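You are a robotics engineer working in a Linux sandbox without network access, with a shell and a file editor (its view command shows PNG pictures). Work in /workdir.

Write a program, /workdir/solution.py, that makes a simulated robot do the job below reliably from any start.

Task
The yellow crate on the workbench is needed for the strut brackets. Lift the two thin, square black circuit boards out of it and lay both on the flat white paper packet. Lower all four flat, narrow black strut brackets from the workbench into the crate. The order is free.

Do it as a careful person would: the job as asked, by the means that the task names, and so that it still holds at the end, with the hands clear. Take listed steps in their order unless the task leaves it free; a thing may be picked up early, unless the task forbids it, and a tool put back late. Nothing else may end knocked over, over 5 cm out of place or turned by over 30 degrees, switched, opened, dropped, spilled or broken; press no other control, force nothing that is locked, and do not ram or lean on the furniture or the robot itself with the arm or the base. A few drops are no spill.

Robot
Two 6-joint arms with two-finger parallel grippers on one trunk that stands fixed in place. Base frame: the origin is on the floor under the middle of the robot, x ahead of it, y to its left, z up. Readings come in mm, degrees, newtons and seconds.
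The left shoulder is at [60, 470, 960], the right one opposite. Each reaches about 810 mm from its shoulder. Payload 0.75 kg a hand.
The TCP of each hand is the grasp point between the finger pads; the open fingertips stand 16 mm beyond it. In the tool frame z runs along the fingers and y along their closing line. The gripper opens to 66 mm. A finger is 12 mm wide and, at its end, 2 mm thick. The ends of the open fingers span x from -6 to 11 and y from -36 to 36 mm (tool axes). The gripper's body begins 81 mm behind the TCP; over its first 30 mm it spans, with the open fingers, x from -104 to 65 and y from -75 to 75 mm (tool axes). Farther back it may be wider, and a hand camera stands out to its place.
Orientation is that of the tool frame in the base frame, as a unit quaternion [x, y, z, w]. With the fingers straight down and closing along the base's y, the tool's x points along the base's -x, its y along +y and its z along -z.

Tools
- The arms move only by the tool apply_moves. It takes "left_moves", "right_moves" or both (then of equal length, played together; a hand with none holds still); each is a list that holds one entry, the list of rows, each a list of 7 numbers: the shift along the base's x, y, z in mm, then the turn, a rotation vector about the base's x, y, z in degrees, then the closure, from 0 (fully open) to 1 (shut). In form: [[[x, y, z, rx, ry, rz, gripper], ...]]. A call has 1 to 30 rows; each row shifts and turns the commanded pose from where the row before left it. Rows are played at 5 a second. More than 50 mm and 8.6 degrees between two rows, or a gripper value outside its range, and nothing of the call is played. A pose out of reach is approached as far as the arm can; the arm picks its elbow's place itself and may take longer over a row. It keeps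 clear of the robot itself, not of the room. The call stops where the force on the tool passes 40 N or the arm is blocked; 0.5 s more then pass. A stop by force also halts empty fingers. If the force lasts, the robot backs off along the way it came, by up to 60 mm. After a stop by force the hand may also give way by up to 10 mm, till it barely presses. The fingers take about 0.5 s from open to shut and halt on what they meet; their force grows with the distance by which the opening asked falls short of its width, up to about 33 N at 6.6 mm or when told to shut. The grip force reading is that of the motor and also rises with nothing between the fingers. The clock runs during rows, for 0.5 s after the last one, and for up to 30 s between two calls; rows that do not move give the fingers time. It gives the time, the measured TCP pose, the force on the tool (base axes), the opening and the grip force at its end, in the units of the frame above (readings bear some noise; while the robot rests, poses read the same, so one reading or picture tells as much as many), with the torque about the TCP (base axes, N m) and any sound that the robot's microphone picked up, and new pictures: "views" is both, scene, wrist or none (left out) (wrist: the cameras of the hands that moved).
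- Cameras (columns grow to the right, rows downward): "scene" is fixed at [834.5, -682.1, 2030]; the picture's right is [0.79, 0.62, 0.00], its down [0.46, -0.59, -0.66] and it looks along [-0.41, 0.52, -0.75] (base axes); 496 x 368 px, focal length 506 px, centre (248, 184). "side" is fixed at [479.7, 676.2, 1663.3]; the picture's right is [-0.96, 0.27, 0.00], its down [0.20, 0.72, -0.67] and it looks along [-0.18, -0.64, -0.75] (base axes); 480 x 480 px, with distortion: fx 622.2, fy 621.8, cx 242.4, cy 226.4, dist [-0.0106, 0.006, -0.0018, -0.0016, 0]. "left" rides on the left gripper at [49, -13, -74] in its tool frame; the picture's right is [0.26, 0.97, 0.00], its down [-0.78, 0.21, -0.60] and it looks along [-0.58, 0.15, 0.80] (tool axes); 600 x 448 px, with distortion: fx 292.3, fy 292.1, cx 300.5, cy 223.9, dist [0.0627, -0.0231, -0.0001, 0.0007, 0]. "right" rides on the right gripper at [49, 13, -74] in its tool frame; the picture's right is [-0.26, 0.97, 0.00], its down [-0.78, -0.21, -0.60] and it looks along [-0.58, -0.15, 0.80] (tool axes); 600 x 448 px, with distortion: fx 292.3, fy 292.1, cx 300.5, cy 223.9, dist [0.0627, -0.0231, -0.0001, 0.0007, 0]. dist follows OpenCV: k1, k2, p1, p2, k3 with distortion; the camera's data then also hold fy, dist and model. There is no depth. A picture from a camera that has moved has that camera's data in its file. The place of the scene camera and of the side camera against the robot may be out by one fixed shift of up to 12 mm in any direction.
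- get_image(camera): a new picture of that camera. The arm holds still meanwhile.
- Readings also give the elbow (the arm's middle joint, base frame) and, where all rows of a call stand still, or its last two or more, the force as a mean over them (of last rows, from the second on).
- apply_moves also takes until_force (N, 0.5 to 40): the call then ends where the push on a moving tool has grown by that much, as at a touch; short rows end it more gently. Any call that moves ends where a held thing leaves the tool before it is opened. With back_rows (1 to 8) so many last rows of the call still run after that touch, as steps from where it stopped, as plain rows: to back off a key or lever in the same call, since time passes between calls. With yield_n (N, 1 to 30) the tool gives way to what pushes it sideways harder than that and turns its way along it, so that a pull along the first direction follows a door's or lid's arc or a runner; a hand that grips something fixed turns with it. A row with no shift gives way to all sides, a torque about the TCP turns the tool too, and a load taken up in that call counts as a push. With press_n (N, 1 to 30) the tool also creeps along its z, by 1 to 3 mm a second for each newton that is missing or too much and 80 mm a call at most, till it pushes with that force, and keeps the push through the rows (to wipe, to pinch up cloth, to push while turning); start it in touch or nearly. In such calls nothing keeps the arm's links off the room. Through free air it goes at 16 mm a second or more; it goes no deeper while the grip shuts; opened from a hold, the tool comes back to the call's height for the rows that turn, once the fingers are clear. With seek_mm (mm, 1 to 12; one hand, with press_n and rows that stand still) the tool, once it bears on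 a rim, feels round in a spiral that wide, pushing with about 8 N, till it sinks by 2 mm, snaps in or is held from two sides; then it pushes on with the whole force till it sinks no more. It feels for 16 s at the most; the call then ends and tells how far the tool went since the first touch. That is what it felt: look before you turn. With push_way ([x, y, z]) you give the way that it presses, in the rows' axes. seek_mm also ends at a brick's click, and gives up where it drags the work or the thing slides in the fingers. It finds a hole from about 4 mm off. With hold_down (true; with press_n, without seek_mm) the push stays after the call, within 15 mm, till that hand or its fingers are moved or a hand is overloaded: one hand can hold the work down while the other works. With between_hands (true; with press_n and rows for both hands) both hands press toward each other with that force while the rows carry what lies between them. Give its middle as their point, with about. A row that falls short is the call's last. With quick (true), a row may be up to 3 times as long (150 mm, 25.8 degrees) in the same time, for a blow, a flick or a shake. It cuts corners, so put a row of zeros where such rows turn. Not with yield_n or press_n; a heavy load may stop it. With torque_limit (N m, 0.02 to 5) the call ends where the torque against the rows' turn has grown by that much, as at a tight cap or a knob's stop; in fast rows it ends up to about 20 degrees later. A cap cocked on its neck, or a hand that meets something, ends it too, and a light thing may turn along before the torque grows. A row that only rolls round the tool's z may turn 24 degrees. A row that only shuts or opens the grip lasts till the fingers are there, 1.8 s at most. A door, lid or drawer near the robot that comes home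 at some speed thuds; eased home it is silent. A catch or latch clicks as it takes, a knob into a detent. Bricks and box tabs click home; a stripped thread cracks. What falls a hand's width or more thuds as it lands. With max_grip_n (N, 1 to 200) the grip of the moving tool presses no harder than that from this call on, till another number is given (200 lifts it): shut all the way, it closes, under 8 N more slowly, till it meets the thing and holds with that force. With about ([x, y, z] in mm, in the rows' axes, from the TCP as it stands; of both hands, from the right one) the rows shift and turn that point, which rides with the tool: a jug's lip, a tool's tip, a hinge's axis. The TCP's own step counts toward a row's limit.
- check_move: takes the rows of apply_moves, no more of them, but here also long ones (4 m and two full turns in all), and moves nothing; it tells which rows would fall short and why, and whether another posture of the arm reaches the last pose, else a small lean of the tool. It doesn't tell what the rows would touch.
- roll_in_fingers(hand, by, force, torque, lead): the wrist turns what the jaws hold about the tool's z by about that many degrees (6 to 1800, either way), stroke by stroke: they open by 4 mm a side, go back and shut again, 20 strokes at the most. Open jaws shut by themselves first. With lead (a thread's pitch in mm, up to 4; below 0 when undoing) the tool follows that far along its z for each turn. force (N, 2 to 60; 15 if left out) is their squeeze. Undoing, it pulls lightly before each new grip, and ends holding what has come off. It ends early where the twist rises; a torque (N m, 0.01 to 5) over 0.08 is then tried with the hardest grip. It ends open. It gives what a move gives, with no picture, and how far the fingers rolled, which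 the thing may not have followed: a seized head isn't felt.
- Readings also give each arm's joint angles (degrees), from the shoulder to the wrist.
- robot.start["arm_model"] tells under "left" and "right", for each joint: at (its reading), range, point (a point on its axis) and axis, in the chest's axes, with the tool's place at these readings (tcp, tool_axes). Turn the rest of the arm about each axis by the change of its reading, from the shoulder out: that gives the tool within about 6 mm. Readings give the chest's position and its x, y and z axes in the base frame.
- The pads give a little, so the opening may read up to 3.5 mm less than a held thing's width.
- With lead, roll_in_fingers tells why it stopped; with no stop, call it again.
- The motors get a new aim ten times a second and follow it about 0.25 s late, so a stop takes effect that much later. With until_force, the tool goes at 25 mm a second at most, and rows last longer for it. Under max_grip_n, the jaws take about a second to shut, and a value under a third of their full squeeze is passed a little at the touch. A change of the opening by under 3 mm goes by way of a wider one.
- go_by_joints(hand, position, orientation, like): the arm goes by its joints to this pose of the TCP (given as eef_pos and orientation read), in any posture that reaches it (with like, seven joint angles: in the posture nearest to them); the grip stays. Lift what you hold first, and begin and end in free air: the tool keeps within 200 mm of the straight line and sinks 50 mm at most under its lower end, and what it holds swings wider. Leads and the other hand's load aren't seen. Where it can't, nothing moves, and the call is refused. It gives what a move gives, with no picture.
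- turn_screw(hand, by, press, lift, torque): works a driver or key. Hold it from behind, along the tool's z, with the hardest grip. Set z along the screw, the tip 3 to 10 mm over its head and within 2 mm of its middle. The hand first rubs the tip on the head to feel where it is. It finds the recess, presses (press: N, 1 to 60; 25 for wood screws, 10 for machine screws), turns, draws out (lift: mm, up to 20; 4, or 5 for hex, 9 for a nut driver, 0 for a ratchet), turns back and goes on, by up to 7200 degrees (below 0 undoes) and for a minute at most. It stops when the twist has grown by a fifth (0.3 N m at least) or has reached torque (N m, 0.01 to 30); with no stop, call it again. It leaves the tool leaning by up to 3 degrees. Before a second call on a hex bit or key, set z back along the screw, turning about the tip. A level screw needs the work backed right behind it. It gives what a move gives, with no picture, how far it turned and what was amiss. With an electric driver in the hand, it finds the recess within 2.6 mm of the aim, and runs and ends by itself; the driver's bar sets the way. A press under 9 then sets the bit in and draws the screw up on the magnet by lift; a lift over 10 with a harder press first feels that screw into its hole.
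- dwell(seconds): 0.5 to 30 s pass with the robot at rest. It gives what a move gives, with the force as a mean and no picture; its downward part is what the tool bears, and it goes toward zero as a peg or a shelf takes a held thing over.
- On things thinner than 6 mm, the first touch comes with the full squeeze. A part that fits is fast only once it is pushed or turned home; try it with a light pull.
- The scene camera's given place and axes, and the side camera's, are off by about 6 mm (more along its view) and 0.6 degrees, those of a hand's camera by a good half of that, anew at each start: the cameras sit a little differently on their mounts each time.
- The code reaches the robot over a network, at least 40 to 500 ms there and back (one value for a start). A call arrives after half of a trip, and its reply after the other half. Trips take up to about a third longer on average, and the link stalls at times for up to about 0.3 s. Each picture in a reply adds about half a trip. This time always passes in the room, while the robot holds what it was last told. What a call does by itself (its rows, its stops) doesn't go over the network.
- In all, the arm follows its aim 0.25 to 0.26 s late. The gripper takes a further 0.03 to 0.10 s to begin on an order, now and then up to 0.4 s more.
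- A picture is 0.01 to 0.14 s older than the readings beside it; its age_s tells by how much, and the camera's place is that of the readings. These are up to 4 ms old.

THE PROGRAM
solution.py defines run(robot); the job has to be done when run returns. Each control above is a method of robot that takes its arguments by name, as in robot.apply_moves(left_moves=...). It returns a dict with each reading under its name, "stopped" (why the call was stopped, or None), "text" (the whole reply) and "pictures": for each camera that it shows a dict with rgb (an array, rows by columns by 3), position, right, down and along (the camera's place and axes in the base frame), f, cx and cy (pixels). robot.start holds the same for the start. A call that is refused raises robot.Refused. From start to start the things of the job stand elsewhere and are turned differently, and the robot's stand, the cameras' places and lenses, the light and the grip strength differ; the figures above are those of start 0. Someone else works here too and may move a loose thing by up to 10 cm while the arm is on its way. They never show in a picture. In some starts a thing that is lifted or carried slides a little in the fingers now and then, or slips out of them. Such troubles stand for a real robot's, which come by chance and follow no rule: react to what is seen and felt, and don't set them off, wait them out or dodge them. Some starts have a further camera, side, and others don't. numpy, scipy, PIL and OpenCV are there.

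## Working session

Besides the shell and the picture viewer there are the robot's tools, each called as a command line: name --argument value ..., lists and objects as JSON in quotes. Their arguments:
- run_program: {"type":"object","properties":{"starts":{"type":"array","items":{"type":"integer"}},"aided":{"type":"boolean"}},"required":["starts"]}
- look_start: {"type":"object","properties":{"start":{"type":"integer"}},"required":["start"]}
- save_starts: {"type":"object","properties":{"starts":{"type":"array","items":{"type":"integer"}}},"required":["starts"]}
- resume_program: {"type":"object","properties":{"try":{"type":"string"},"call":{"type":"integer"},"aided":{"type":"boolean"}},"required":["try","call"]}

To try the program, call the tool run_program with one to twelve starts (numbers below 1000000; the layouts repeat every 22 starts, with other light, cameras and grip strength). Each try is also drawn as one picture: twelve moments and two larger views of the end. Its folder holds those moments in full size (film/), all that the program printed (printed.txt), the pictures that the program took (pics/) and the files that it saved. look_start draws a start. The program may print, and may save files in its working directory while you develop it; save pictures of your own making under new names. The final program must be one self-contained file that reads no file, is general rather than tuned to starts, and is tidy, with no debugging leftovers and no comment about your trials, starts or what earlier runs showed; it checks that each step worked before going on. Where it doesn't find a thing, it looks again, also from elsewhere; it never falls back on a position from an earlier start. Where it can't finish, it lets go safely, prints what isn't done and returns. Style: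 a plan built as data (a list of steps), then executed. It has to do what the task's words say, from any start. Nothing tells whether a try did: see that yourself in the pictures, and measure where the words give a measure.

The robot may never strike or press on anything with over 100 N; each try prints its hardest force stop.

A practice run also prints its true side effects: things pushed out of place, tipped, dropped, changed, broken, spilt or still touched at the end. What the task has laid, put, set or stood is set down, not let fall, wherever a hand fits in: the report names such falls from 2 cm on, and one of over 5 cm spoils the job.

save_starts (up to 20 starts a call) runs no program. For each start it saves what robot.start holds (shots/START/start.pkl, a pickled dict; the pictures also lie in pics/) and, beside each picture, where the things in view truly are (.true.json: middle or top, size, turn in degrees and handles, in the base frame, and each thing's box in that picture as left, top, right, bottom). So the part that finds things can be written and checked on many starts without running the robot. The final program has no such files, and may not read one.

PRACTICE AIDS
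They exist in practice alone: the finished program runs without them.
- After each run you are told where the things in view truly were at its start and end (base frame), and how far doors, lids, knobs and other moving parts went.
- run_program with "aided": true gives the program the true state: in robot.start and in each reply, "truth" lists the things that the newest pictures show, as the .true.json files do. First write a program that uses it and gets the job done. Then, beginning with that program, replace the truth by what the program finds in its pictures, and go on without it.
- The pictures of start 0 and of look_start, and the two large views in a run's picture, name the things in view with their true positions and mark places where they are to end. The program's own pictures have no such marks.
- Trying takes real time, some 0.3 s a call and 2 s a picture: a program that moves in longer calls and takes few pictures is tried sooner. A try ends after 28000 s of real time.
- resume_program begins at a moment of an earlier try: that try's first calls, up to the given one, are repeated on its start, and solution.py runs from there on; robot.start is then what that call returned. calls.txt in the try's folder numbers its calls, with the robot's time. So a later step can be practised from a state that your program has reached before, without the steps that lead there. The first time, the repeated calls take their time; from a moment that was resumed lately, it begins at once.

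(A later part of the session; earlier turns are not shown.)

View /workdir/runs/044_start205/film.png

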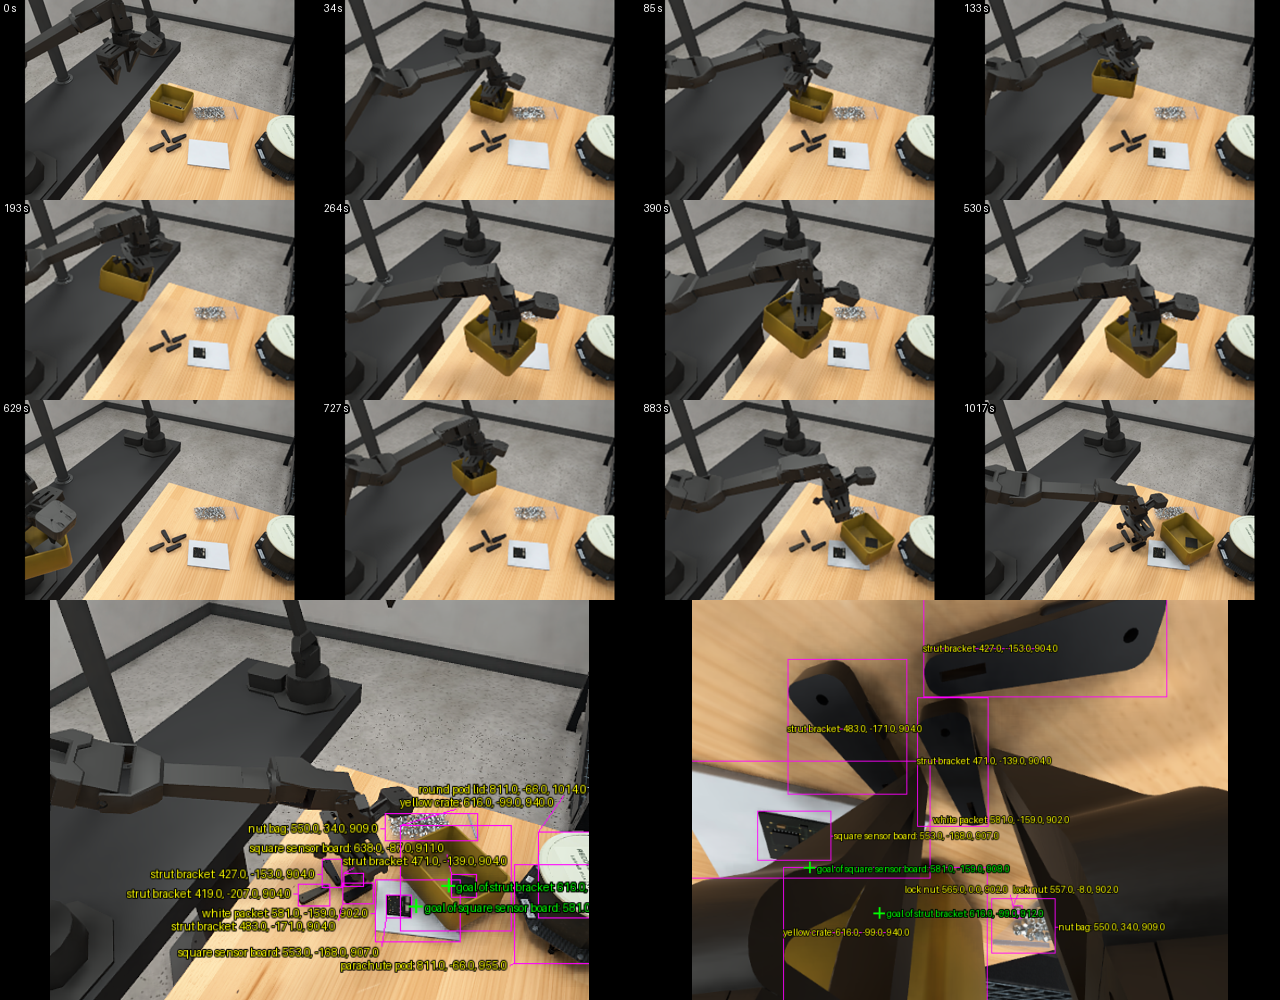

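```bash
cd /workdir && ls && wc -l src/*.py && cat mk.py && cat src/e_job.py
```

```text
__pycache__
an1.py
an2.py
an3.py
an4.py
an4b.py
an5.py
an6.py
bp.py
cb.py
core.py
core_v2.py
core_v3.py
core_v4.py
core_v5.py
core_v6.py
core_v7.py
cr.py
cs.py
dev.py
draw.py
ed.py
exp.py
final_v1.py
final_v2.py
fitdev.py
jl.py
kin.py
ld.py
mk.py
pics
resume_start.txt
rj.py
rp.py
runs
scan.py
seg.sh
sh.py
sheet.py
shots
shu.py
shv.py
sl.py
solution.py
src
src_v1
src_v2
src_v3
src_v4
src_v5
src_v6
src_v7
src_v8
start0
t1.py
t10.py
t11.py
t12.py
t13.py
t14.py
t15.py
t16.py
t17.py
t18.py
t19.py
t2.py
t20.py
t21.py
t22.py
t23.py
t24.py
t25.py
t26.py
t27.py
t28.py
t29.py
t3.py
t30.py
t31.py
t32.py
t33.py
t34.py
t35.py
t36.py
t37.py
t38.py
t39.py
t4.py
t40.py
t41.py
t42.py
t43.py
t44.py
t45.py
t46.py
t5.py
t6.py
t7.py
t8.py
t9.py
tips.pkl
tj.py
tr.py
truths.py
v
  228 src/a_geometry.py
  461 src/b_vision.py
  307 src/c_arm.py
  227 src/d_plan.py
  381 src/e_job.py
   15 src/z_back.py
    3 src/z_blind.py
   75 src/z_debug.py
   22 src/z_drop.py
   27 src/z_drop2.py
  100 src/z_grip.py
   32 src/z_move.py
   19 src/z_resume.py
   16 src/z_shuttle.py
 1913 total
import glob,sys
core=''.join(open(f).read() for f in sorted(glob.glob('/workdir/src/[a-y]_*.py')))
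core=core.rstrip('\n')+'\n'
open('/workdir/core.py','w').write(core)
if len(sys.argv)>1:
    open('/workdir/solution.py','w').write(core+''.join(open('/workdir/src/'+t+'.py').read() for t in sys.argv[1:] if t!='final'))

# --------------------------------------------------------------------------------------- job

LOOK_HEIGHT, HOVER = 41.0, 13.0      # heights over an aim at which the hand halts on its way down
SQUEEZE = 12.0                       # in newtons
PATIENCE = 1800.0                    # seconds after which nothing new is picked up


class Job:
    """The actions that the plan is made of."""

    def __init__(self, robot):
        self.robot, self.world = robot, World()
        self.arms = [Arm(robot, side, self.world) for side in ("left", "right")]
        self.use(self.arms[0])
        self.targets = {BOARD.name: self.world.packet, BRACKET.name: self.world.crate}
        self.chosen = self.surveyed = self.reviewed = False
        self.crate_home = None       # where the crate stood, while it is slid away from there
        self.last_grasp = None

    def use(self, arm):
        self.arm, self.planner = arm, Planner(arm)

    # ---- getting about

    def rise(self, ignore=None):
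        arm = self.arm
        if arm.pose[2] < TRAVEL_Z - 12:
            arm.move(*self.planner.way_up(arm.pose, arm.opening, ignore)[1:], step=15)

    def travel(self, pose):
        self.rise()
        self.arm.move(pose, step=30)

    def way_up_from(self, aim):
        return self.planner.way_up(aim.pose, aim.opening, None if self.arm.load else aim.anchor)

    def descend(self, aim, height=LOOK_HEIGHT):
        low, high = aim.pose[2] + height, self.arm.pose[2] + 7
        self.arm.move(*[pose for pose in self.way_up_from(aim)[::-1] if low < pose[2] < high], step=10)

    def hover(self, aim):
        self.descend(aim, HOVER + 7)
        self.arm.settle(aim.pose, HOVER)

    def carry_low(self, aim):
        """Carry a board to over an aim close to the bench, for only its thin edges are held."""
        arm = self.arm
        if self.world.crate.margin(arm.pose) > 0:
            self.rise()
        arm.move(*self.planner.low_way(arm.pose, self.way_up_from(aim)[2]))

    def sees(self, thing):
        self.arm.look()
        return thing.in_sight

    def close_in(self, aim):
        """Bring the hand to just over an aim, unless the camera shows that the aim is stale."""
        arm, anchor = self.arm, aim.anchor
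        if anchor.kind is PACKET:
            self.carry_low(aim)
        else:
            self.travel(self.way_up_from(aim)[-1])
        if not arm.load:
            arm.set_opening(aim.opening)
        sightings = [self.sees(anchor)]
        for lower in () if arm.load else (self.descend, self.hover):
            if not aim.stale:
                lower(aim)
                sightings.append(self.sees(anchor))
        anchor.known &= any(sightings[-2:])
        if not aim.stale:
            self.descend(aim)
            self.hover(aim)
        return not aim.stale

    def approach(self, things, aims_at):
        """Choose the best aim at some things and go to it; choose anew if they have moved."""
        crate = self.world.crate
        for attempt in range(4):
            thing = self.find(things)[0]
            if thing.lies_on(crate, -5):
                self.look_at(crate.xy, 135)
            elif attempt:
                self.look_at(thing.xy, 135, past_load=True)
            self.find([crate])
            aims = [aim for thing in self.find(things) for aim in aims_at(thing)]
            aim = min(aims, key=lambda aim: aim.cost)
            if aim.cost > FEASIBLE:
                raise NoRoom(f"the hand has no room at the {aim.anchor.kind.name}")
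            if self.close_in(aim):
                return aim
        raise Setback(f"the {things[0].kind.name} keeps turning up elsewhere")

    # ---- finding things

    def scan_room(self):
        """Find roughly, with the fixed cameras, the things whose places are not known."""
        world = self.world
        for camera in ("side", "scene"):
            if camera in self.robot.start["pictures"]:
                view = View(self.robot.get_image(camera=camera)["pictures"][camera])
                for arm in self.arms:
                    arm.blank_out_in(view)
                world.discover(view, CRATE, np.array([450.0, 0.0]), 600)
                for kind in KINDS[1:] if world.crate.known else ():
                    world.discover(view, kind, world.crate.xy, 420 if kind is PACKET else 320, self.arm.held)

    def look_at(self, xy, height, swing=0.0, past_load=False):
        self.travel(self.planner.lookout(xy, height, swing, past_load and self.arm.load))
        if not self.arm.load and self.arm.opening < FULL_OPENING - 3:
            self.arm.set_opening(FULL_OPENING)
        return self.arm.look()

    def find(self, things):
        """Those of some things whose places are known; if none is, look round until one is."""
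        world = self.world
        last = things[0].xy
        lookouts = [(last, 160, 0), *[(world.crate.xy, 130, swing) for swing in (0, -45, 45)],
                    (last, 200, -30), (last, 200, 30),
                    *[(last + 120 * heading(angle), 180, 0) for angle in range(0, 360, 60)]]
        lookouts.insert(1 if self.arm.load else 6, None)     # a load hides much from the hand camera
        for lookout in lookouts:
            if any(thing.known for thing in things):
                break
            if lookout:
                self.look_at(*lookout, past_load=True)
            else:
                self.travel(self.arm.rest_pose)
                self.scan_room()
        found = [thing for thing in things if thing.known]
        if not found:
            raise Setback(f"no {things[0].kind.name} is to be seen")
        return found

    def look_for_crate(self):
        """Where the fixed cameras do not show the crate, search with each hand camera in turn."""
        for inward, distance in ((50, 480), (50, 340), (15, 420)):
            for arm in self.arms:
                if not self.world.crate.known:
                    self.use(arm)
                    shoulder = arm.shoulder[:2]
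                    self.look_at(shoulder + distance * heading(-inward * np.sign(shoulder[1])), 240)
                    self.withdraw()
        if not self.world.crate.known:
            raise Setback("the crate is not to be seen")

    def choose_arm(self):
        """See where the work is, take the arm nearer to it, and move the other one away."""
        world = self.world
        self.scan_room()
        if not (world.crate.known and world.packet.known):
            for arm in self.arms:
                arm.move(arm.rest_pose, step=30)
            self.scan_room()
        self.look_for_crate()
        places = np.array([thing.xy for thing in world.things if thing.known])
        nearer, farther = sorted(self.arms, key=lambda arm: np.linalg.norm(
            places - arm.shoulder[:2], axis=1).max())
        if np.linalg.norm(farther.pose[:2] - farther.rest_pose[:2]) > 50:
            farther.move(farther.rest_pose, step=30)
        self.use(nearer)
        self.chosen = True

    def survey(self):
        """Look the work over with the hand camera, which also shows the arm's own error."""
        world = self.world
        crate = world.crate.xy
        beside = world.packet.xy if world.packet.known else crate + [150, 0]
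        for thing in world.things:
            if not thing.known:
                world.mean[thing.slot][:2] = crate if thing.kind is BOARD else (crate + beside) / 2
            thing.known = False
        brackets = np.mean([bracket.xy for bracket in world.all(BRACKET)], axis=0)
        self.look_at(brackets, 170, -20)
        self.look_at(brackets, 110, 25)
        self.look_at(beside, 130, 0)
        self.look_at(crate, 140, -25)
        self.find([world.crate])
        self.find([world.packet])
        if not self.arm.eye_checked:
            raise Setback("the hand camera has not seen its fingertips clearly")
        self.surveyed = True

    # ---- handling

    def pick(self, parts):
        arm = self.arm
        aim = self.approach(parts, self.planner.grasps)
        part = aim.anchor
        part.misses.append(aim.pose)
        if arm.touch_down(aim.pose) > (15 if part.fallen else 5):        # a fallen part may lie on another
            raise Setback(f"a finger came down on something beside the {part.kind.name}")
        arm.grip(SQUEEZE)
        if not arm.holds(part.kind):
            arm.set_opening(aim.opening)
            raise Setback(f"the fingers missed the {part.kind.name}")
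        arm.take(part)
        self.last_grasp, self.reviewed = aim, False

    def drag_free(self, parts):
        """Draw a part, with the fingertips on top of it, away from what keeps the hand off it."""
        arm = self.arm
        aim = self.approach(parts, self.planner.pokes)
        part = aim.anchor
        part.misses = []
        shift = self.planner.freeing_shift(part)
        arm.touch_down(aim.pose)
        pressed = raised(arm.pose, -9)
        arm.move(pressed, pressed + [*shift, 0, 0, 0, 0], step=5, in_free_air=False)
        self.world.put(part, part.place + [*shift, 0])
        self.rise(part)
        self.look_at(part.xy, 135)

    def set_down(self, aim):
        """From just over an aim: lower the held part till it rests, let it go, and look."""
        arm, part = self.arm, self.arm.load.thing
        arm.touch_down(aim.pose)
        arm.ease()
        self.world.put(part, arm.load_place())
        arm.load, part.fallen = None, False
        arm.set_opening(aim.opening)
        self.rise(part)
        arm.look()

    def waiting(self, kind):
        return [part for part in self.world.all(kind)
                if part.fallen or not part.lies_on(self.targets[kind.name], -5)]

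    def fetch(self, kind):
        """Pick up a part that waits, unless a fresh look shows that it is at its target after all."""
        self.find([self.targets[kind.name]])
        if self.waiting(kind):
            self.find(self.waiting(kind))
        if any(part.known for part in self.waiting(kind)):
            try:
                self.pick(self.waiting(kind))
            except NoRoom:
                self.drag_free(self.waiting(kind))
                raise

    def transfer(self, kind):
        """Bring one more part to its target."""
        if not self.arm.load:
            self.fetch(kind)
        for part in self.arm.held:
            self.set_down(self.approach([self.targets[part.kind.name]], self.planner.set_downs))

    def put_back(self):
        """Lay a part that cannot be brought to its target down where it was taken from."""
        aim = self.last_grasp
        self.travel(self.way_up_from(aim)[-1])
        self.descend(aim)
        self.hover(aim)
        self.set_down(aim)

    def slide_crate(self, shift):
        """Take the crate by the rim of a wall and slide it over the bench."""
        arm, crate = self.arm, self.world.crate
        self.look_at(crate.xy, 135)
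        aim = min(self.planner.wall_grips(self.find([crate])[0]), key=lambda aim: aim.cost)
        self.travel(raised(aim.pose, 42))
        arm.set_opening(aim.opening)
        arm.look()
        if aim.stale or aim.cost > FEASIBLE:
            raise Setback("the crate's wall is not where the hand can take it")
        arm.move(raised(aim.pose, 22), aim.pose, step=6)
        arm.grip(SQUEEZE)
        try:
            arm.move(arm.pose + [*shift, 0, 0, 0, 0], step=5, in_free_air=False)
            self.world.put(crate, crate.place + [*shift, 0])
        finally:
            arm.set_opening(aim.opening)
        self.rise(crate)
        self.look_at(crate.xy, 135)
        self.find([crate])

    def fetch_crate(self):
        if self.crate_home is None:
            self.crate_home = self.world.crate.xy
        self.slide_crate(self.planner.helpful_slide())

    def return_crate(self):
        crate = self.find([self.world.crate])[0]
        if np.linalg.norm(self.crate_home - crate.xy) > 10:
            self.slide_crate(self.crate_home - crate.xy)
        if np.linalg.norm(self.crate_home - crate.xy) < 12:
            self.crate_home = None

    def review(self):
        """Look at the bench, the packet and the crate once more for parts that are astray."""
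        world = self.world
        for xy, height in (((world.packet.xy + world.crate.xy) / 2, 190), (world.packet.xy, 120)):
            self.look_at(xy, height)
        self.find([world.packet])
        for board in world.all(BOARD):
            board.known = board.in_sight
        view = self.look_at(world.crate.xy, 170)
        self.find([world.crate])
        unseen = [bracket for bracket in world.all(BRACKET) if not bracket.in_sight]
        if unseen:
            for place in world.candidates(view, unseen[0], world.crate.xy, 220):
                if world.crate.margin(place) < -15 and unseen:
                    world.put(unseen.pop(), place)
        self.reviewed = True

    def recover(self):
        """After a setback: note a part that has left the fingers, and get the hand clear."""
        arm = self.arm
        if arm.load:
            arm.send([], rest=3)
            part = arm.load.thing
            if not arm.holds(part.kind):
                self.world.mean[part.slot], part.fallen = arm.load_place(), True
                arm.load = None
        self.rise()

    def withdraw(self):
        self.travel(self.arm.rest_pose)


@dataclass
class Step:
    name: str
    action: Callable
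    is_done: Callable
    attempts: int = 3
    vital: bool = False      # nothing after it can be done without it
    deadline: float = np.inf


def make_plan(job):
    def transfers(kind, words, attempts):
        steps = [Step(words.format(number), lambda: job.transfer(kind),
                      lambda number=number: len(job.waiting(kind)) <= kind.count - number,
                      attempts, deadline=PATIENCE)
                 for number in range(1, kind.count + 1)]
        return [*steps, Step(f"let go of the {kind.name}", job.put_back,
                             lambda: all(part.kind.name != kind.name for part in job.arm.held))]

    def round_of_transfers(attempts):
        return [*transfers(BOARD, "lay board {} on the packet", attempts),
                *transfers(BRACKET, "lower bracket {} into the crate", attempts)]

    def crate_is_handy():
        return (job.arm.load or not job.waiting(BOARD) + job.waiting(BRACKET)
                or np.linalg.norm(job.planner.helpful_slide()) < 12)

    return [
        Step("find the work and choose an arm", job.choose_arm, lambda: job.chosen, vital=True),
        Step("look the work over", job.survey, lambda: job.surveyed, vital=True),
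        Step("slide the crate within easy reach", job.fetch_crate, crate_is_handy),
        *round_of_transfers(8),
        *round_of_transfers(5),      # a part that could not be taken may have come free meanwhile
        Step("slide the crate back to its place", job.return_crate, lambda: job.crate_home is None),
        Step("check the result", job.review, lambda: job.reviewed, 4),
        Step("withdraw the hand", job.withdraw, lambda: job.arm.pose[2] > job.arm.rest_pose[2] - 25),
    ]


def next_step(plan, time):
    """The first step that is not done and may still be tried."""
    for step in plan:
        if not step.is_done() and (step.attempts or step.vital) and time < step.deadline:
            return step if step.attempts else None
    return None


def run(robot):
    job = Job(robot)
    plan = make_plan(job)
    while step := next_step(plan, job.arm.time):
        step.attempts -= 1
        for action in (step.action, job.recover):
            try:
                action()
                break
            except (Setback, robot.Refused, ValueError, cv2.error) as setback:
                print(f"{step.name}: {setback}")
    undone = dict.fromkeys(step.name for step in plan if not step.is_done())
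    print("Not done: " + "; ".join(undone) if undone else "The job is done.")
```

```bash
cd /workdir && cat src/c_arm.py
```

```text
# --------------------------------------------------------------------------------------- arm

class Load(NamedTuple):
    """A held part, with the middle of its underside and its axes in the hand's frame."""
    thing: Thing
    middle: np.ndarray
    axes: np.ndarray

    @property
    def corners(self):
        return self.thing.kind.corners @ self.axes.T + self.middle

    def distance(self, points):
        """How far points are from it, allowing for its sinking in the fingers."""
        local = (points - self.middle) @ self.axes
        return np.maximum((np.abs(local[..., :2]) - self.thing.kind.half).max(axis=-1), -local[..., 2] - 8)


class Arm:
    """One arm: its kinematics, its soft joints and its hand camera."""

    # A moving joint trails its command by about this much; the shoulder also sags.
    FRICTION = np.array([0.14, 1.1, 0.35, 0.1, 0.12, 0.1])
    SAG = np.array([0.0, -0.22, -0.3, 0.0, 0.05, 0.0])
    FULL_STRETCH = 6.0       # stay this far short of the straight arm

    def __init__(self, robot, side, world):
        self.robot, self.side, self.world = robot, side, world
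        self.slot = world.arm_slots[side]
        start = robot.start
        model = start["arm_model"][side]
        real = [k for k, axis in enumerate(model["axis"]) if any(axis)]
        chest = np.array(start["chest position"])
        self.model_joints = np.array(model["at"])[real]
        self.limits = np.array(model["range"])[real]
        self.pivots = np.array(model["point"])[real] + chest
        self.spindles = np.array(model["axis"])[real]
        self.spindles /= np.linalg.norm(self.spindles, axis=1, keepdims=True)
        self.model_axes = Rotation.from_matrix(np.array(model["tool_axes"]).T).as_matrix()
        self.model_tip = np.array(model["tcp"]) + chest + self.model_axes @ TIP
        self.shoulder, elbow, wrist = self.pivots[[1, 2, 4]]
        self.upper_arm = np.linalg.norm(elbow - self.shoulder)
        self.forearm = np.linalg.norm(wrist - elbow)
        self.hand_length = np.linalg.norm(self.model_tip - wrist)
        self.longest = self.upper_arm + self.forearm - self.FULL_STRETCH

        self.joints = self.model_joints
        self.read(start)
        self.friction, self.sag, self.lead = self.FRICTION.copy(), self.SAG.copy(), self.SAG.copy()
        self.command, self.command_is_sure = self.tool_at(self.joints + self.lead), True
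        self.closure = max(1 - self.opening / FULL_OPENING, 0.0)
        self.load = None
        self.rest_pose = np.array([self.shoulder[0] + 240, self.shoulder[1], BENCH_Z + 240, 0, 0, 0])
        tip, axes = self.chain(self.joints)[:2]
        camera = View(start["pictures"][side])
        self.eye, self.eye_axes = (camera.eye - tip) @ axes, axes.T @ camera.axes
        self.eye_checked, self.tint = False, None
        self.joints_at_look = self.joints
        world.trust_position(self.slot, self.error_effect()[:3])

    # ---- kinematics

    def chain(self, joints):
        """Fingertip, tool axes, Jacobian and joint places for joint angles."""
        turns = turn(self.spindles * (joints - self.model_joints)[:, None])
        rotation, shift, spindles, pivots = np.eye(3), np.zeros(3), [], []
        for spindle, pivot, step in zip(self.spindles, self.pivots, turns):
            spindles.append(rotation @ spindle)
            pivots.append(rotation @ pivot + shift)
            shift, rotation = shift + rotation @ (pivot - step @ pivot), rotation @ step
        tip, spindles, pivots = rotation @ self.model_tip + shift, np.array(spindles), np.array(pivots)
        jacobian = np.vstack([np.radians(np.cross(spindles, tip - pivots)).T, spindles.T])
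        return tip, rotation @ self.model_axes, jacobian, pivots

    def tool_at(self, joints):
        tip, axes = self.chain(joints)[:2]
        return tip - axes @ TIP, axes

    def solve(self, tip, axes, joints):
        """Joint angles, near the given ones, for a fingertip place and tool axes."""
        weights, joints = np.array([1, 1, 1, 0.3, 0.3, 0.3]), joints.copy()
        for _ in range(60):
            at, turned, jacobian, _ = self.chain(joints)
            error = np.r_[tip - at, turn_of(axes @ turned.T)] * weights
            jacobian = jacobian * weights[:, None]
            step = np.linalg.solve(jacobian.T @ jacobian + 1e-3 * np.eye(6), jacobian.T @ error)
            joints += step * min(1, 10 / (np.abs(step).max() + 1e-9))
            if np.abs(step).max() < 0.005:
                break
        return joints

    def hand(self):
        """Where the fingertips really are, and the tool's axes."""
        error = self.world.mean[self.slot]
        tip, axes = self.chain(self.joints + error[:6])[:2]
        return tip + UP * error[6] + error[7:10], turn(error[10:]) @ axes

    def error_effect(self):
        """How the hand shifts and turns with each part of the arm's error."""
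        jacobian = self.chain(self.joints + self.world.mean[self.slot][:6])[2]
        return np.c_[jacobian, np.r_[UP, 0, 0, 0], np.eye(6)]

    def bearing(self, xy):
        offset = np.asarray(xy)[..., :2] - self.shoulder[:2]
        return np.degrees(np.arctan2(offset[..., 1], offset[..., 0]))

    @property
    def pose(self):
        tip, axes = self.hand()
        yaw, pitch, roll = Rotation.from_matrix(axes @ FINGERS_DOWN).as_euler("ZYX", degrees=True)
        return np.r_[tip, self.bearing(tip) + wrap(yaw - self.bearing(tip)), -pitch, roll]

    def posture(self, poses):
        """For hand poses: the wrist's distance from the shoulder, and the bend of the wrist."""
        fingers = axes_of(poses)[..., 2]
        wrist = poses[..., :3] - self.hand_length * fingers
        span = wrist - self.shoulder
        stretch = np.linalg.norm(span, axis=-1)
        cosine = (self.forearm ** 2 + stretch ** 2 - self.upper_arm ** 2) / (2 * self.forearm * stretch)
        rise = np.arcsin(span[..., 2] / stretch) - np.arccos(np.clip(cosine, -1, 1))
        outward = (heading(self.bearing(wrist)) * fingers[..., :2]).sum(axis=-1)
        return stretch, np.degrees(np.arccos(np.cos(rise) * outward + np.sin(rise) * fingers[..., 2]))

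    def strain(self, poses):
        """A cost that grows as hand poses near the arm's limits. Near full stretch the elbow's
        friction also reads as a force that may stop a move."""
        stretch, bend = self.posture(poses)
        beyond, twist = stretch - self.longest, np.abs(poses[..., 3] - self.bearing(poses))
        excesses = ((beyond + 35) / 20, (beyond + 7) / 2,
                    (bend - self.limits[4, 1] + 12) / 2, (twist - 145) / 4)
        return 3 * ramp(beyond, -23, -8) + sum(np.maximum(excess, 0) ** 2 for excess in excesses)

    def joints_for(self, pose, near):
        """The joint readings that put the hand at a pose, tilted outward if it must be."""
        error = self.world.mean[self.slot]
        tip, axes = pose[:3], axes_of(pose)
        across = np.r_[heading(self.bearing(tip) - 90), 0]
        for _ in range(200):
            if np.linalg.norm(tip - self.hand_length * axes[:, 2] - self.shoulder) < self.longest + 1:
                break
            axes = turn(0.25 * across) @ axes
        else:
            raise Setback("a place is out of the arm's reach")
        joints = self.solve(tip - UP * error[6] - error[7:10], turn(-error[10:]) @ axes,
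                            near + error[:6]) - error[:6]
        return np.clip(joints, self.limits[:, 0] + 2, self.limits[:, 1] - 2)

    # ---- motion

    def read(self, reply):
        axes = Rotation.from_quat(reply[self.side + "_orientation"]).as_matrix()
        near = np.delete(reply[self.side + "_joint angles"], 2)
        self.joints = self.solve(reply[self.side + "_eef_pos"] + axes @ TIP, axes, near)
        self.opening, self.time = reply[self.side + "_opening"], reply["time_s"]

    def send(self, aims, rest=1, **options):
        """Play rows through commanded joint angles; raise if the robot cuts them short."""
        rows = []
        for aim in aims:
            tcp, axes = self.tool_at(aim)
            step = np.r_[tcp - self.command[0], turn_of(axes @ self.command[1].T)]
            parts = int(max(np.linalg.norm(step[:3]) / 45, np.linalg.norm(step[3:]) / 8)) + 1
            rows += [[*(step / parts).tolist(), self.closure]] * parts
            self.command = tcp, axes
        rows += [[0.0] * 6 + [self.closure]] * rest
        for first in range(0, len(rows), 30):
            reply = self.robot.apply_moves(**{self.side + "_moves": [rows[first:first + 30]]},
                                           views="none", **options)
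            self.read(reply)
            if reply["stopped"] or "out of reach" in reply["text"]:
                self.lead, self.command_is_sure = self.sag.copy(), False
                self.command = self.tool_at(self.joints + self.lead)
                raise Setback(reply["stopped"] or "a place is out of the arm's reach")
        if len(aims):
            self.lead = aims[-1] - self.joints

    def drive(self, path, in_free_air=True):
        """Go through joint angles. Each joint's command leads by the friction that it has to
        overcome; what the joints miss in free air improves that lead. After a stop, which resets
        the command, it tells instead where the command stands."""
        moved_from, direction, aims = self.joints.copy(), np.zeros(6), []
        resting = np.r_[self.lead[0], self.sag[1], self.lead[2:]]
        for joints in path:
            moving = np.abs(joints - moved_from) > 0.08
            direction[moving] = np.sign(joints - moved_from)[moving]
            moved_from[moving] = joints[moving]
            aims.append(joints + np.where(direction, self.sag + direction * self.friction, resting))
        self.send(aims)
        if in_free_air and not self.command_is_sure:
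            self.lead, self.command_is_sure = aims[-1] - path[-1], True
            self.command = self.tool_at(self.joints + self.lead)
        elif in_free_air:
            missed = np.clip(path[-1] - self.joints, -1, 1)
            self.sag += 0.65 * missed * np.abs(direction)
            self.friction = np.clip(self.friction + 0.2 * missed * direction, 0, 2 * self.FRICTION)

    def move(self, *poses, step=20.0, in_free_air=True):
        """Go along straight lines through hand poses."""
        path, here = [self.joints], self.pose
        for pose in poses:
            change = pose - here
            count = int(max(np.linalg.norm(change[:3]) / step, np.linalg.norm(change[3:]) / 6)) + 1
            for k in range(count):
                path.append(self.joints_for(here + change * (k + 1) / count, path[-1]))
            here = pose
        if poses:
            self.drive(path[1:], in_free_air)

    def settle(self, pose, height):
        """Halt over a pose, with every joint but the shoulder where it will be in that pose."""
        for _ in range(5):
            goal = self.joints_for(pose, self.joints)
            effect, astray = self.chain(goal)[2], self.joints - goal
            shift, tilt = (effect @ (astray * [1, 0, 1, 1, 1, 1])).reshape(2, 3) @ turn(UP * pose[3])
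            high_enough = abs(effect[2, 1] * astray[1] - height) < 4
            if high_enough and (np.abs([*shift, *tilt]) < [2.5, 1, 2.5, 0.35, 1.5, 2]).all():
                return
            goal[1] = self.joints[1] if high_enough else goal[1] + height / effect[2, 1]
            self.drive(np.linspace(self.joints, goal, 3)[1:])

    def touch_down(self, pose):
        """Lower the settled hand with the shoulder alone, which keeps it level, till it sinks no
        more. Return how high over the pose it touched; it is left pressing lightly."""
        aim = self.joints + self.lead
        landing = self.joints_for(pose, self.joints)[1] + self.sag[1] + self.friction[1]
        for nudge in range(6):
            before, start = self.pose[2], aim.copy()
            aim[1] = landing + 0.2 + 0.6 * nudge
            self.send(np.linspace(start, aim, 2 if nudge else 6)[1:])
            if nudge and before - self.pose[2] < 0.8:
                return self.pose[2] - pose[2]
        raise Setback("the hand met nothing where it should touch")

    def ease(self):
        """Stop pressing."""
        self.send([self.joints + self.sag], rest=0)

    def set_opening(self, opening):
        self.closure = float(np.clip(1 - opening / FULL_OPENING, 0, 1))
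        self.send([], rest=3)

    def grip(self, force):
        self.closure = 1.0
        self.send([], rest=6, max_grip_n=force)

    @property
    def held(self):
        return [self.load.thing] if self.load else []

    def holds(self, kind):
        return max(kind.width - 8, 3) < self.opening < kind.width + 4

    def take(self, thing):
        """Note that the closed fingers hold a part, which they have centred and lined up."""
        tip, axes = self.hand()
        yaw = self.pose[3] + wrap(thing.place[2] - self.pose[3] + 45, 360) // 90 * 90
        middle = (np.r_[thing.xy, max(thing.base, tip[2] - 4)] - tip) @ axes * [1, 0, 1]
        self.load = Load(thing, middle, axes.T @ turn(UP * yaw))
        thing.known, thing.misses = False, []

    def load_place(self):
        """The place (x, y, yaw) over which the held part is."""
        tip, axes = self.hand()
        along = axes @ self.load.axes[:, 0]
        return np.r_[(tip + axes @ self.load.middle)[:2], np.degrees(np.arctan2(along[1], along[0]))]

    # ---- sight

    def place_camera(self, view):
        tip, axes = self.hand()
        view.eye, view.axes = tip + axes @ self.eye, axes @ self.eye_axes

    def blank_out_hand(self, view):
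        """Hide the fingers and their load in a view that is placed in the hand's frame."""
        for side in (-1, 1):
            view.blank_out(finger_hull(side, self.opening, 1.5 if self.eye_checked else 6, 72))
        if self.load:
            slack = np.array([[x, y, 0] for x in (-10, 10) for y in (-4, 4)])
            view.blank_out((self.load.corners[:, None] + slack).reshape(-1, 3))

    def look(self):
        """Take a picture with the hand camera and update the world from it."""
        view = View(self.robot.get_image(camera=self.side)["pictures"][self.side], self.tint)
        view.eye, view.axes, self.tint = self.eye, self.eye_axes, view.tint
        if not self.eye_checked and not self.load and view.place_by_fingertips(self.opening):
            self.eye, self.eye_axes, self.eye_checked = view.eye, view.axes, True
        view.eye, view.axes = self.eye, self.eye_axes
        self.blank_out_hand(view)
        self.world.let_drift(self.slot, np.linalg.norm(self.joints - self.joints_at_look))
        self.joints_at_look = self.joints
        self.world.observe(view, self, self.held)
        return view

    def blank_out_in(self, view):
        """Hide this arm in the view of a fixed camera."""
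        tip, axes, _, pivots = self.chain(self.joints)
        cube = np.array([[x, y, z] for x in (-1, 1) for y in (-1, 1) for z in (-1, 1)])
        bodies = [finger_hull(side, self.opening, 12) @ axes.T + tip for side in (-1, 1)]
        bodies += [np.where(cube < 0, np.subtract(low, 12), np.add(high, 12)) @ axes.T + tip
                   for low, high in HAND_BOXES]
        bodies += [np.concatenate([pivots[a] + 40 * cube, pivots[b] + 40 * cube])
                   for a, b in ((1, 2), (2, 4), (4, 5))]
        for body in bodies:
            if view.depth(body).min() > 20:
                view.blank_out(body)
```

```bash
cd /workdir && cat src/d_plan.py
```

```text
# ---------------------------------------------------------------------------------- planning

TRAVEL_Z = RIM_Z + 25        # the fingertips' height between places
CARRY_Z = BENCH_Z + 38       # their height with a board, wherever the crate allows
FEASIBLE = 18.0              # the highest cost of a pose that is still gone to
EASY_REACH = 596.0           # a crate farther from the shoulder leaves the hand no room in it
RELEASE = 7.0                # how far the jaws open to let a part go


@dataclass
class Aim:
    """A hand pose that belongs to a thing, and follows it as its estimate gets better."""
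    anchor: Thing
    anchor_place: np.ndarray
    planned: np.ndarray
    opening: float
    cost: float

    @property
    def pose(self):
        x, y, yaw = carried(self.planned[[0, 1, 3]], self.anchor_place, self.anchor.place)
        return np.r_[x, y, self.planned[2], yaw, self.planned[4:]]

    @property
    def stale(self):
        return (not self.anchor.known or not self.anchor.world.crate.known
                or np.linalg.norm(self.anchor.place - self.anchor_place) > 10)


def minimise(cost, low, high):
    """Sample ever more narrowly round the best parameters so far; return them and their cost."""
    random = np.random.default_rng(0)
    best, spread = (low + high) / 2, (high - low) / 3
    for _ in range(7):
        trials = np.clip(best + random.normal(size=(90, len(best))) * spread, low, high)
        trials[0] = best
        costs = cost(trials)
        best, spread = trials[costs.argmin()], spread * 0.65
    return best, costs.min()


class Planner:
    """Chooses hand poses that the arm reaches with ease and that keep clear of things."""

    def __init__(self, arm):
        self.arm, self.world = arm, arm.world

    def clearance(self, poses, opening, thing):
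        """For hand poses: the gap between a thing and the hand or its load."""
        kind, load = thing.kind, self.arm.load
        points = at_heights(along_outline(kind.outline, 6), kind.height)
        if kind is CRATE:
            inside = along_outline(CRATE_OPENING, 6)
            points = np.r_[points, at_heights(inside, kind.height), at_heights(inside[::2], 35, 8)]
        local = (thing.to_world(points) - poses[:, None, :3]) @ axes_of(poses)
        gap = hand_distance(local, opening)
        return (np.minimum(gap, load.distance(local)) if load else gap).min(axis=1)

    def crowding(self, poses, opening, ignore=None):
        """A cost for hand poses that bring the hand or its load near the crate or a part."""
        cost = np.zeros(len(poses))
        for thing in (self.world.crate, *self.world.parts):
            near = thing.margin(poses).max() > (-130 if thing.kind is CRATE else -50)
            if near and thing.known and thing is not ignore:
                toll = (np.maximum(6.5 - self.clearance(poses, opening, thing), 0) / 2) ** 2
                cost += 7 * np.tanh(toll / 20) if thing.heaped else toll
        return cost

    def aim_near(self, anchor, spot, yaw, freedom, opening, ground, judge=None, ignore=None):
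        """The best pose in which the hand, or its load, touches the ground near a spot.
        Freedom tells how far it may stray: along and across the yaw, in yaw, and in roll."""
        yaw = self.arm.bearing(spot) + wrap(yaw - self.arm.bearing(spot))
        lowest = np.array([[x, y * opening / 2, 0] for x in (-4.8, 4.8) for y in (-1, 1)])
        lowest = np.r_[lowest, self.arm.load.corners] if self.arm.load else lowest

        def poses_of(trials):
            along, across, skew, roll, lean = trials.T
            xy = spot + along[:, None] * heading(yaw) + across[:, None] * heading(yaw + 90)
            poses = np.c_[xy, np.zeros(len(xy)), yaw + skew, lean, roll]
            poses[:, 2] = ground - (axes_of(poses)[:, 2] @ lowest.T).min(axis=1)
            return poses

        def cost(trials):
            poses = poses_of(trials)
            return (((trials[:, :4] / freedom) ** 2).sum(axis=1) + ((poses[:, 4] - 8) / 14) ** 2
                    + ((poses[:, 3] - self.arm.bearing(spot)) / 100) ** 2 + self.arm.strain(poses)
                    + self.crowding(poses, opening, ignore) + (judge(poses) if judge else 0))

        best, least = minimise(cost, np.r_[np.negative(freedom), -14], np.r_[freedom, 36])
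        return Aim(anchor, anchor.place.copy(), poses_of(best[None])[0], opening, least)

    def grasps(self, part):
        """Poses that straddle a part. Each miss makes all of them dearer, those like it most."""
        kind = part.kind
        freedom, step = ((9, 1.5, 8, 0.4), 90) if kind is BOARD else ((12, 2, 10, 6), 180)

        def judge(poses):
            return sum(5 + 4 * np.exp(-(((poses[:, :2] - miss[:2]) / 10) ** 2).sum(axis=1)
                                      - (wrap(poses[:, 3] - miss[3], 180) / 30) ** 2) for miss in part.misses)

        return [self.aim_near(part, part.xy, part.place[2] + quarter, freedom,
                              kind.width + 2 * kind.play, part.base, judge, ignore=part)
                for quarter in range(0, 360, step)]

    def pokes(self, part):
        """Poses that put the shut fingertips on top of a part."""
        return [self.aim_near(part, part.xy, part.place[2] + half, (*(0.55 * part.kind.half), 90, 20), 0,
                              part.base + part.kind.top, ignore=part) for half in (0, 180)]

    def freeing_shift(self, part):
        """A short shift after which the hand has room to take a part."""
        crate, packet, place = self.world.crate, self.world.packet, part.place.copy()
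        if crate.margin(place) > 0:
            return crate.xy - place[:2]
        in_the_way = [crate] if packet.margin(place) > 0 else [crate, packet]

        def cost(shift):
            part.place[:2] += shift
            corners = part.to_world(part.kind.corners)
            blocked = any(thing.margin(corners).max() > 0 for thing in in_the_way)
            least = np.inf if blocked else min(aim.cost for aim in self.grasps(part))
            part.place[:] = place
            return least

        return min(40 * heading(np.arange(0, 360, 45)), key=cost)

    def set_downs(self, target):
        """Poses that lay the held part on the packet or on the crate's floor, level if possible.
        In the crate it keeps to one corner, to leave room for the others."""
        load, in_crate = self.arm.load, target.kind is CRATE
        slots = grid([-31, 31], [-17, 17] if in_crate else [0]).reshape(-1, 2)
        freedom = (14, 9, 45, 9) if in_crate else (20, 16, 45, 9)

        def judge(poses):
            axes = axes_of(poses)
            corners = poses[:, None, :3] + load.corners @ axes.transpose(0, 2, 1)
            tilt = np.degrees(np.arccos(np.clip(axes[:, 2] @ load.axes[:, 2], -1, 1)))
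            if not in_crate:
                overhang = np.maximum(11 - target.margin(corners).min(axis=1), 0)
                return (tilt / 12) ** 2 + (overhang / 3) ** 2
            askew = np.sin(np.radians(poses[:, 3] - target.place[2])) ** 2
            inward = np.maximum(slots[-1] - np.abs(target.to_local(corners.mean(axis=1))[:, :2]), 0)
            return (tilt / 12) ** 2 + 3 * askew + 2 * np.tanh(((inward / [7, 5.6]) ** 2).sum(axis=1))

        spots = target.to_world(at_heights(slots, 0))[:, :2]
        return [self.aim_near(target, spot, yaw, freedom, self.arm.opening + RELEASE,
                              self.world.ground(spot), judge)
                for spot in spots for yaw in target.place[2] + np.arange(0, 360, 90)
                if abs(wrap(yaw - self.arm.bearing(spot))) < 100]

    def nearer_side(self):
        """The direction from the crate's middle to its long wall on the arm's side."""
        crate = self.world.crate
        return np.sign(crate.to_local(self.arm.shoulder)[1]) * heading(crate.place[2] + 90)

    def wall_grips(self, crate):
        """Poses that straddle the rim of that wall."""
        spot = crate.xy + self.nearer_side() * (CRATE.half[1] - 1.5)
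        return [self.aim_near(crate, spot, crate.place[2] + half, (35, 0.1, 0.1, 0.1), 26, RIM_Z - 14,
                              ignore=crate) for half in (0, 180)]

    def helpful_slide(self):
        """A shift that brings the crate within easy reach, as far as the things beside it allow."""
        crate, shift = self.world.crate, np.zeros(2)
        beside = [thing.to_world(thing.kind.corners)[:, :2] for thing in self.world.things[1:]
                  if thing.known and crate.margin(thing.xy) < 0]
        while crate.known and np.linalg.norm(crate.xy + shift - self.arm.shoulder[:2]) > EASY_REACH:
            if np.linalg.norm(shift) > 90 or any(crate.margin(xy - shift).max() > -14 for xy in beside):
                break
            shift += 2 * self.nearer_side()
        return shift

    def way_up(self, pose, opening, ignore=None):
        """Poses from a low one up to the height of travel: straight up, unless the arm's reach
        makes the hand lean more and draw back."""
        changes = np.stack(np.meshgrid([0, 3, 6, 10, 15], [0, -3, 3], [0, 1.5, 3, 5]), axis=-1)
        back, aside, tilt = changes.reshape(-1, 3).T
        bearing, way = self.arm.bearing(pose), [pose]
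        outward = heading(bearing - pose[3])
        while way[-1][2] < TRAVEL_Z - 1:
            rise = min(14, TRAVEL_Z - way[-1][2])
            shift = -back[:, None] * heading(bearing) + aside[:, None] * heading(bearing + 90)
            poses = raised(way[-1], rise) + np.c_[shift * (len(way) > 1), 0 * tilt, 0 * tilt,
                                                  tilt[:, None] * outward]
            cost = (back / 12) ** 2 + (aside / 5) ** 2 + (tilt / 5) ** 2 + self.arm.strain(poses)
            way.append(poses[(cost + self.crowding(poses, opening, ignore)).argmin()])
        return way

    def low_way(self, start, end):
        """Poses from over one pose to over another: out of the crate straight across its long
        wall, then down as soon as the crate allows."""
        crate, way = self.world.crate, [start.copy()]
        if crate.margin(start) > 0:
            here, there = crate.to_local(start[:3]), crate.to_local(end[:3])
            here[1] = np.clip(there[1], -CRATE.half[1] - 35, CRATE.half[1] + 35)
            way = np.linspace(start, np.r_[crate.to_world(here), start[3:]], 6)
        way, heights = np.r_[way, np.linspace(way[-1], end, 16)[1:]], np.linspace(TRAVEL_Z, CARRY_Z, 12)
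        for pose in way:
            column = raised(pose, heights[:, None] - pose[2])
            clear = np.cumprod(self.clearance(column, self.arm.opening, crate) > 13)
            pose[2] = heights[max(clear.sum() - 1, 0)]
        way[:, 2] = [way[max(k - 1, 0):, 2].max() for k in range(len(way))]
        return way

    def lookout(self, xy, height, swing=0.0, past_load=False):
        """A pose from which the hand camera sees a point on the bench, steeply and past the
        fingers, or off to the side where a load does not hide it."""
        yaw, point = self.arm.bearing(xy) + swing, np.r_[xy, BENCH_Z]
        side = -np.sign(self.arm.eye[1])
        sight = [-0.1, 0.5 * side, 0.86] if past_load else [-0.31, 0.065 * side, 0.95]

        def poses_of(trials):
            level = np.ones(len(trials))
            return np.c_[xy + trials[:, :2], level * (BENCH_Z + height), level * yaw, trials[:, 2], 0 * level]

        def cost(trials):
            poses = poses_of(trials)
            axes = axes_of(poses)
            ray = point - poses[:, :3] - axes @ self.arm.eye
            ray /= np.linalg.norm(ray, axis=1, keepdims=True)
            astray = (ray[:, None] @ axes)[:, 0] - sight
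            return (((astray / 0.07) ** 2).sum(axis=1) + ((ray[:, :2] / 0.3) ** 2).sum(axis=1)
                    + ((poses[:, 4] - 5) / 15) ** 2 + self.arm.strain(poses))

        best = minimise(cost, np.array([-250, -250, -5]), np.array([250, 250, 40]))[0]
        return poses_of(best[None])[0]
```

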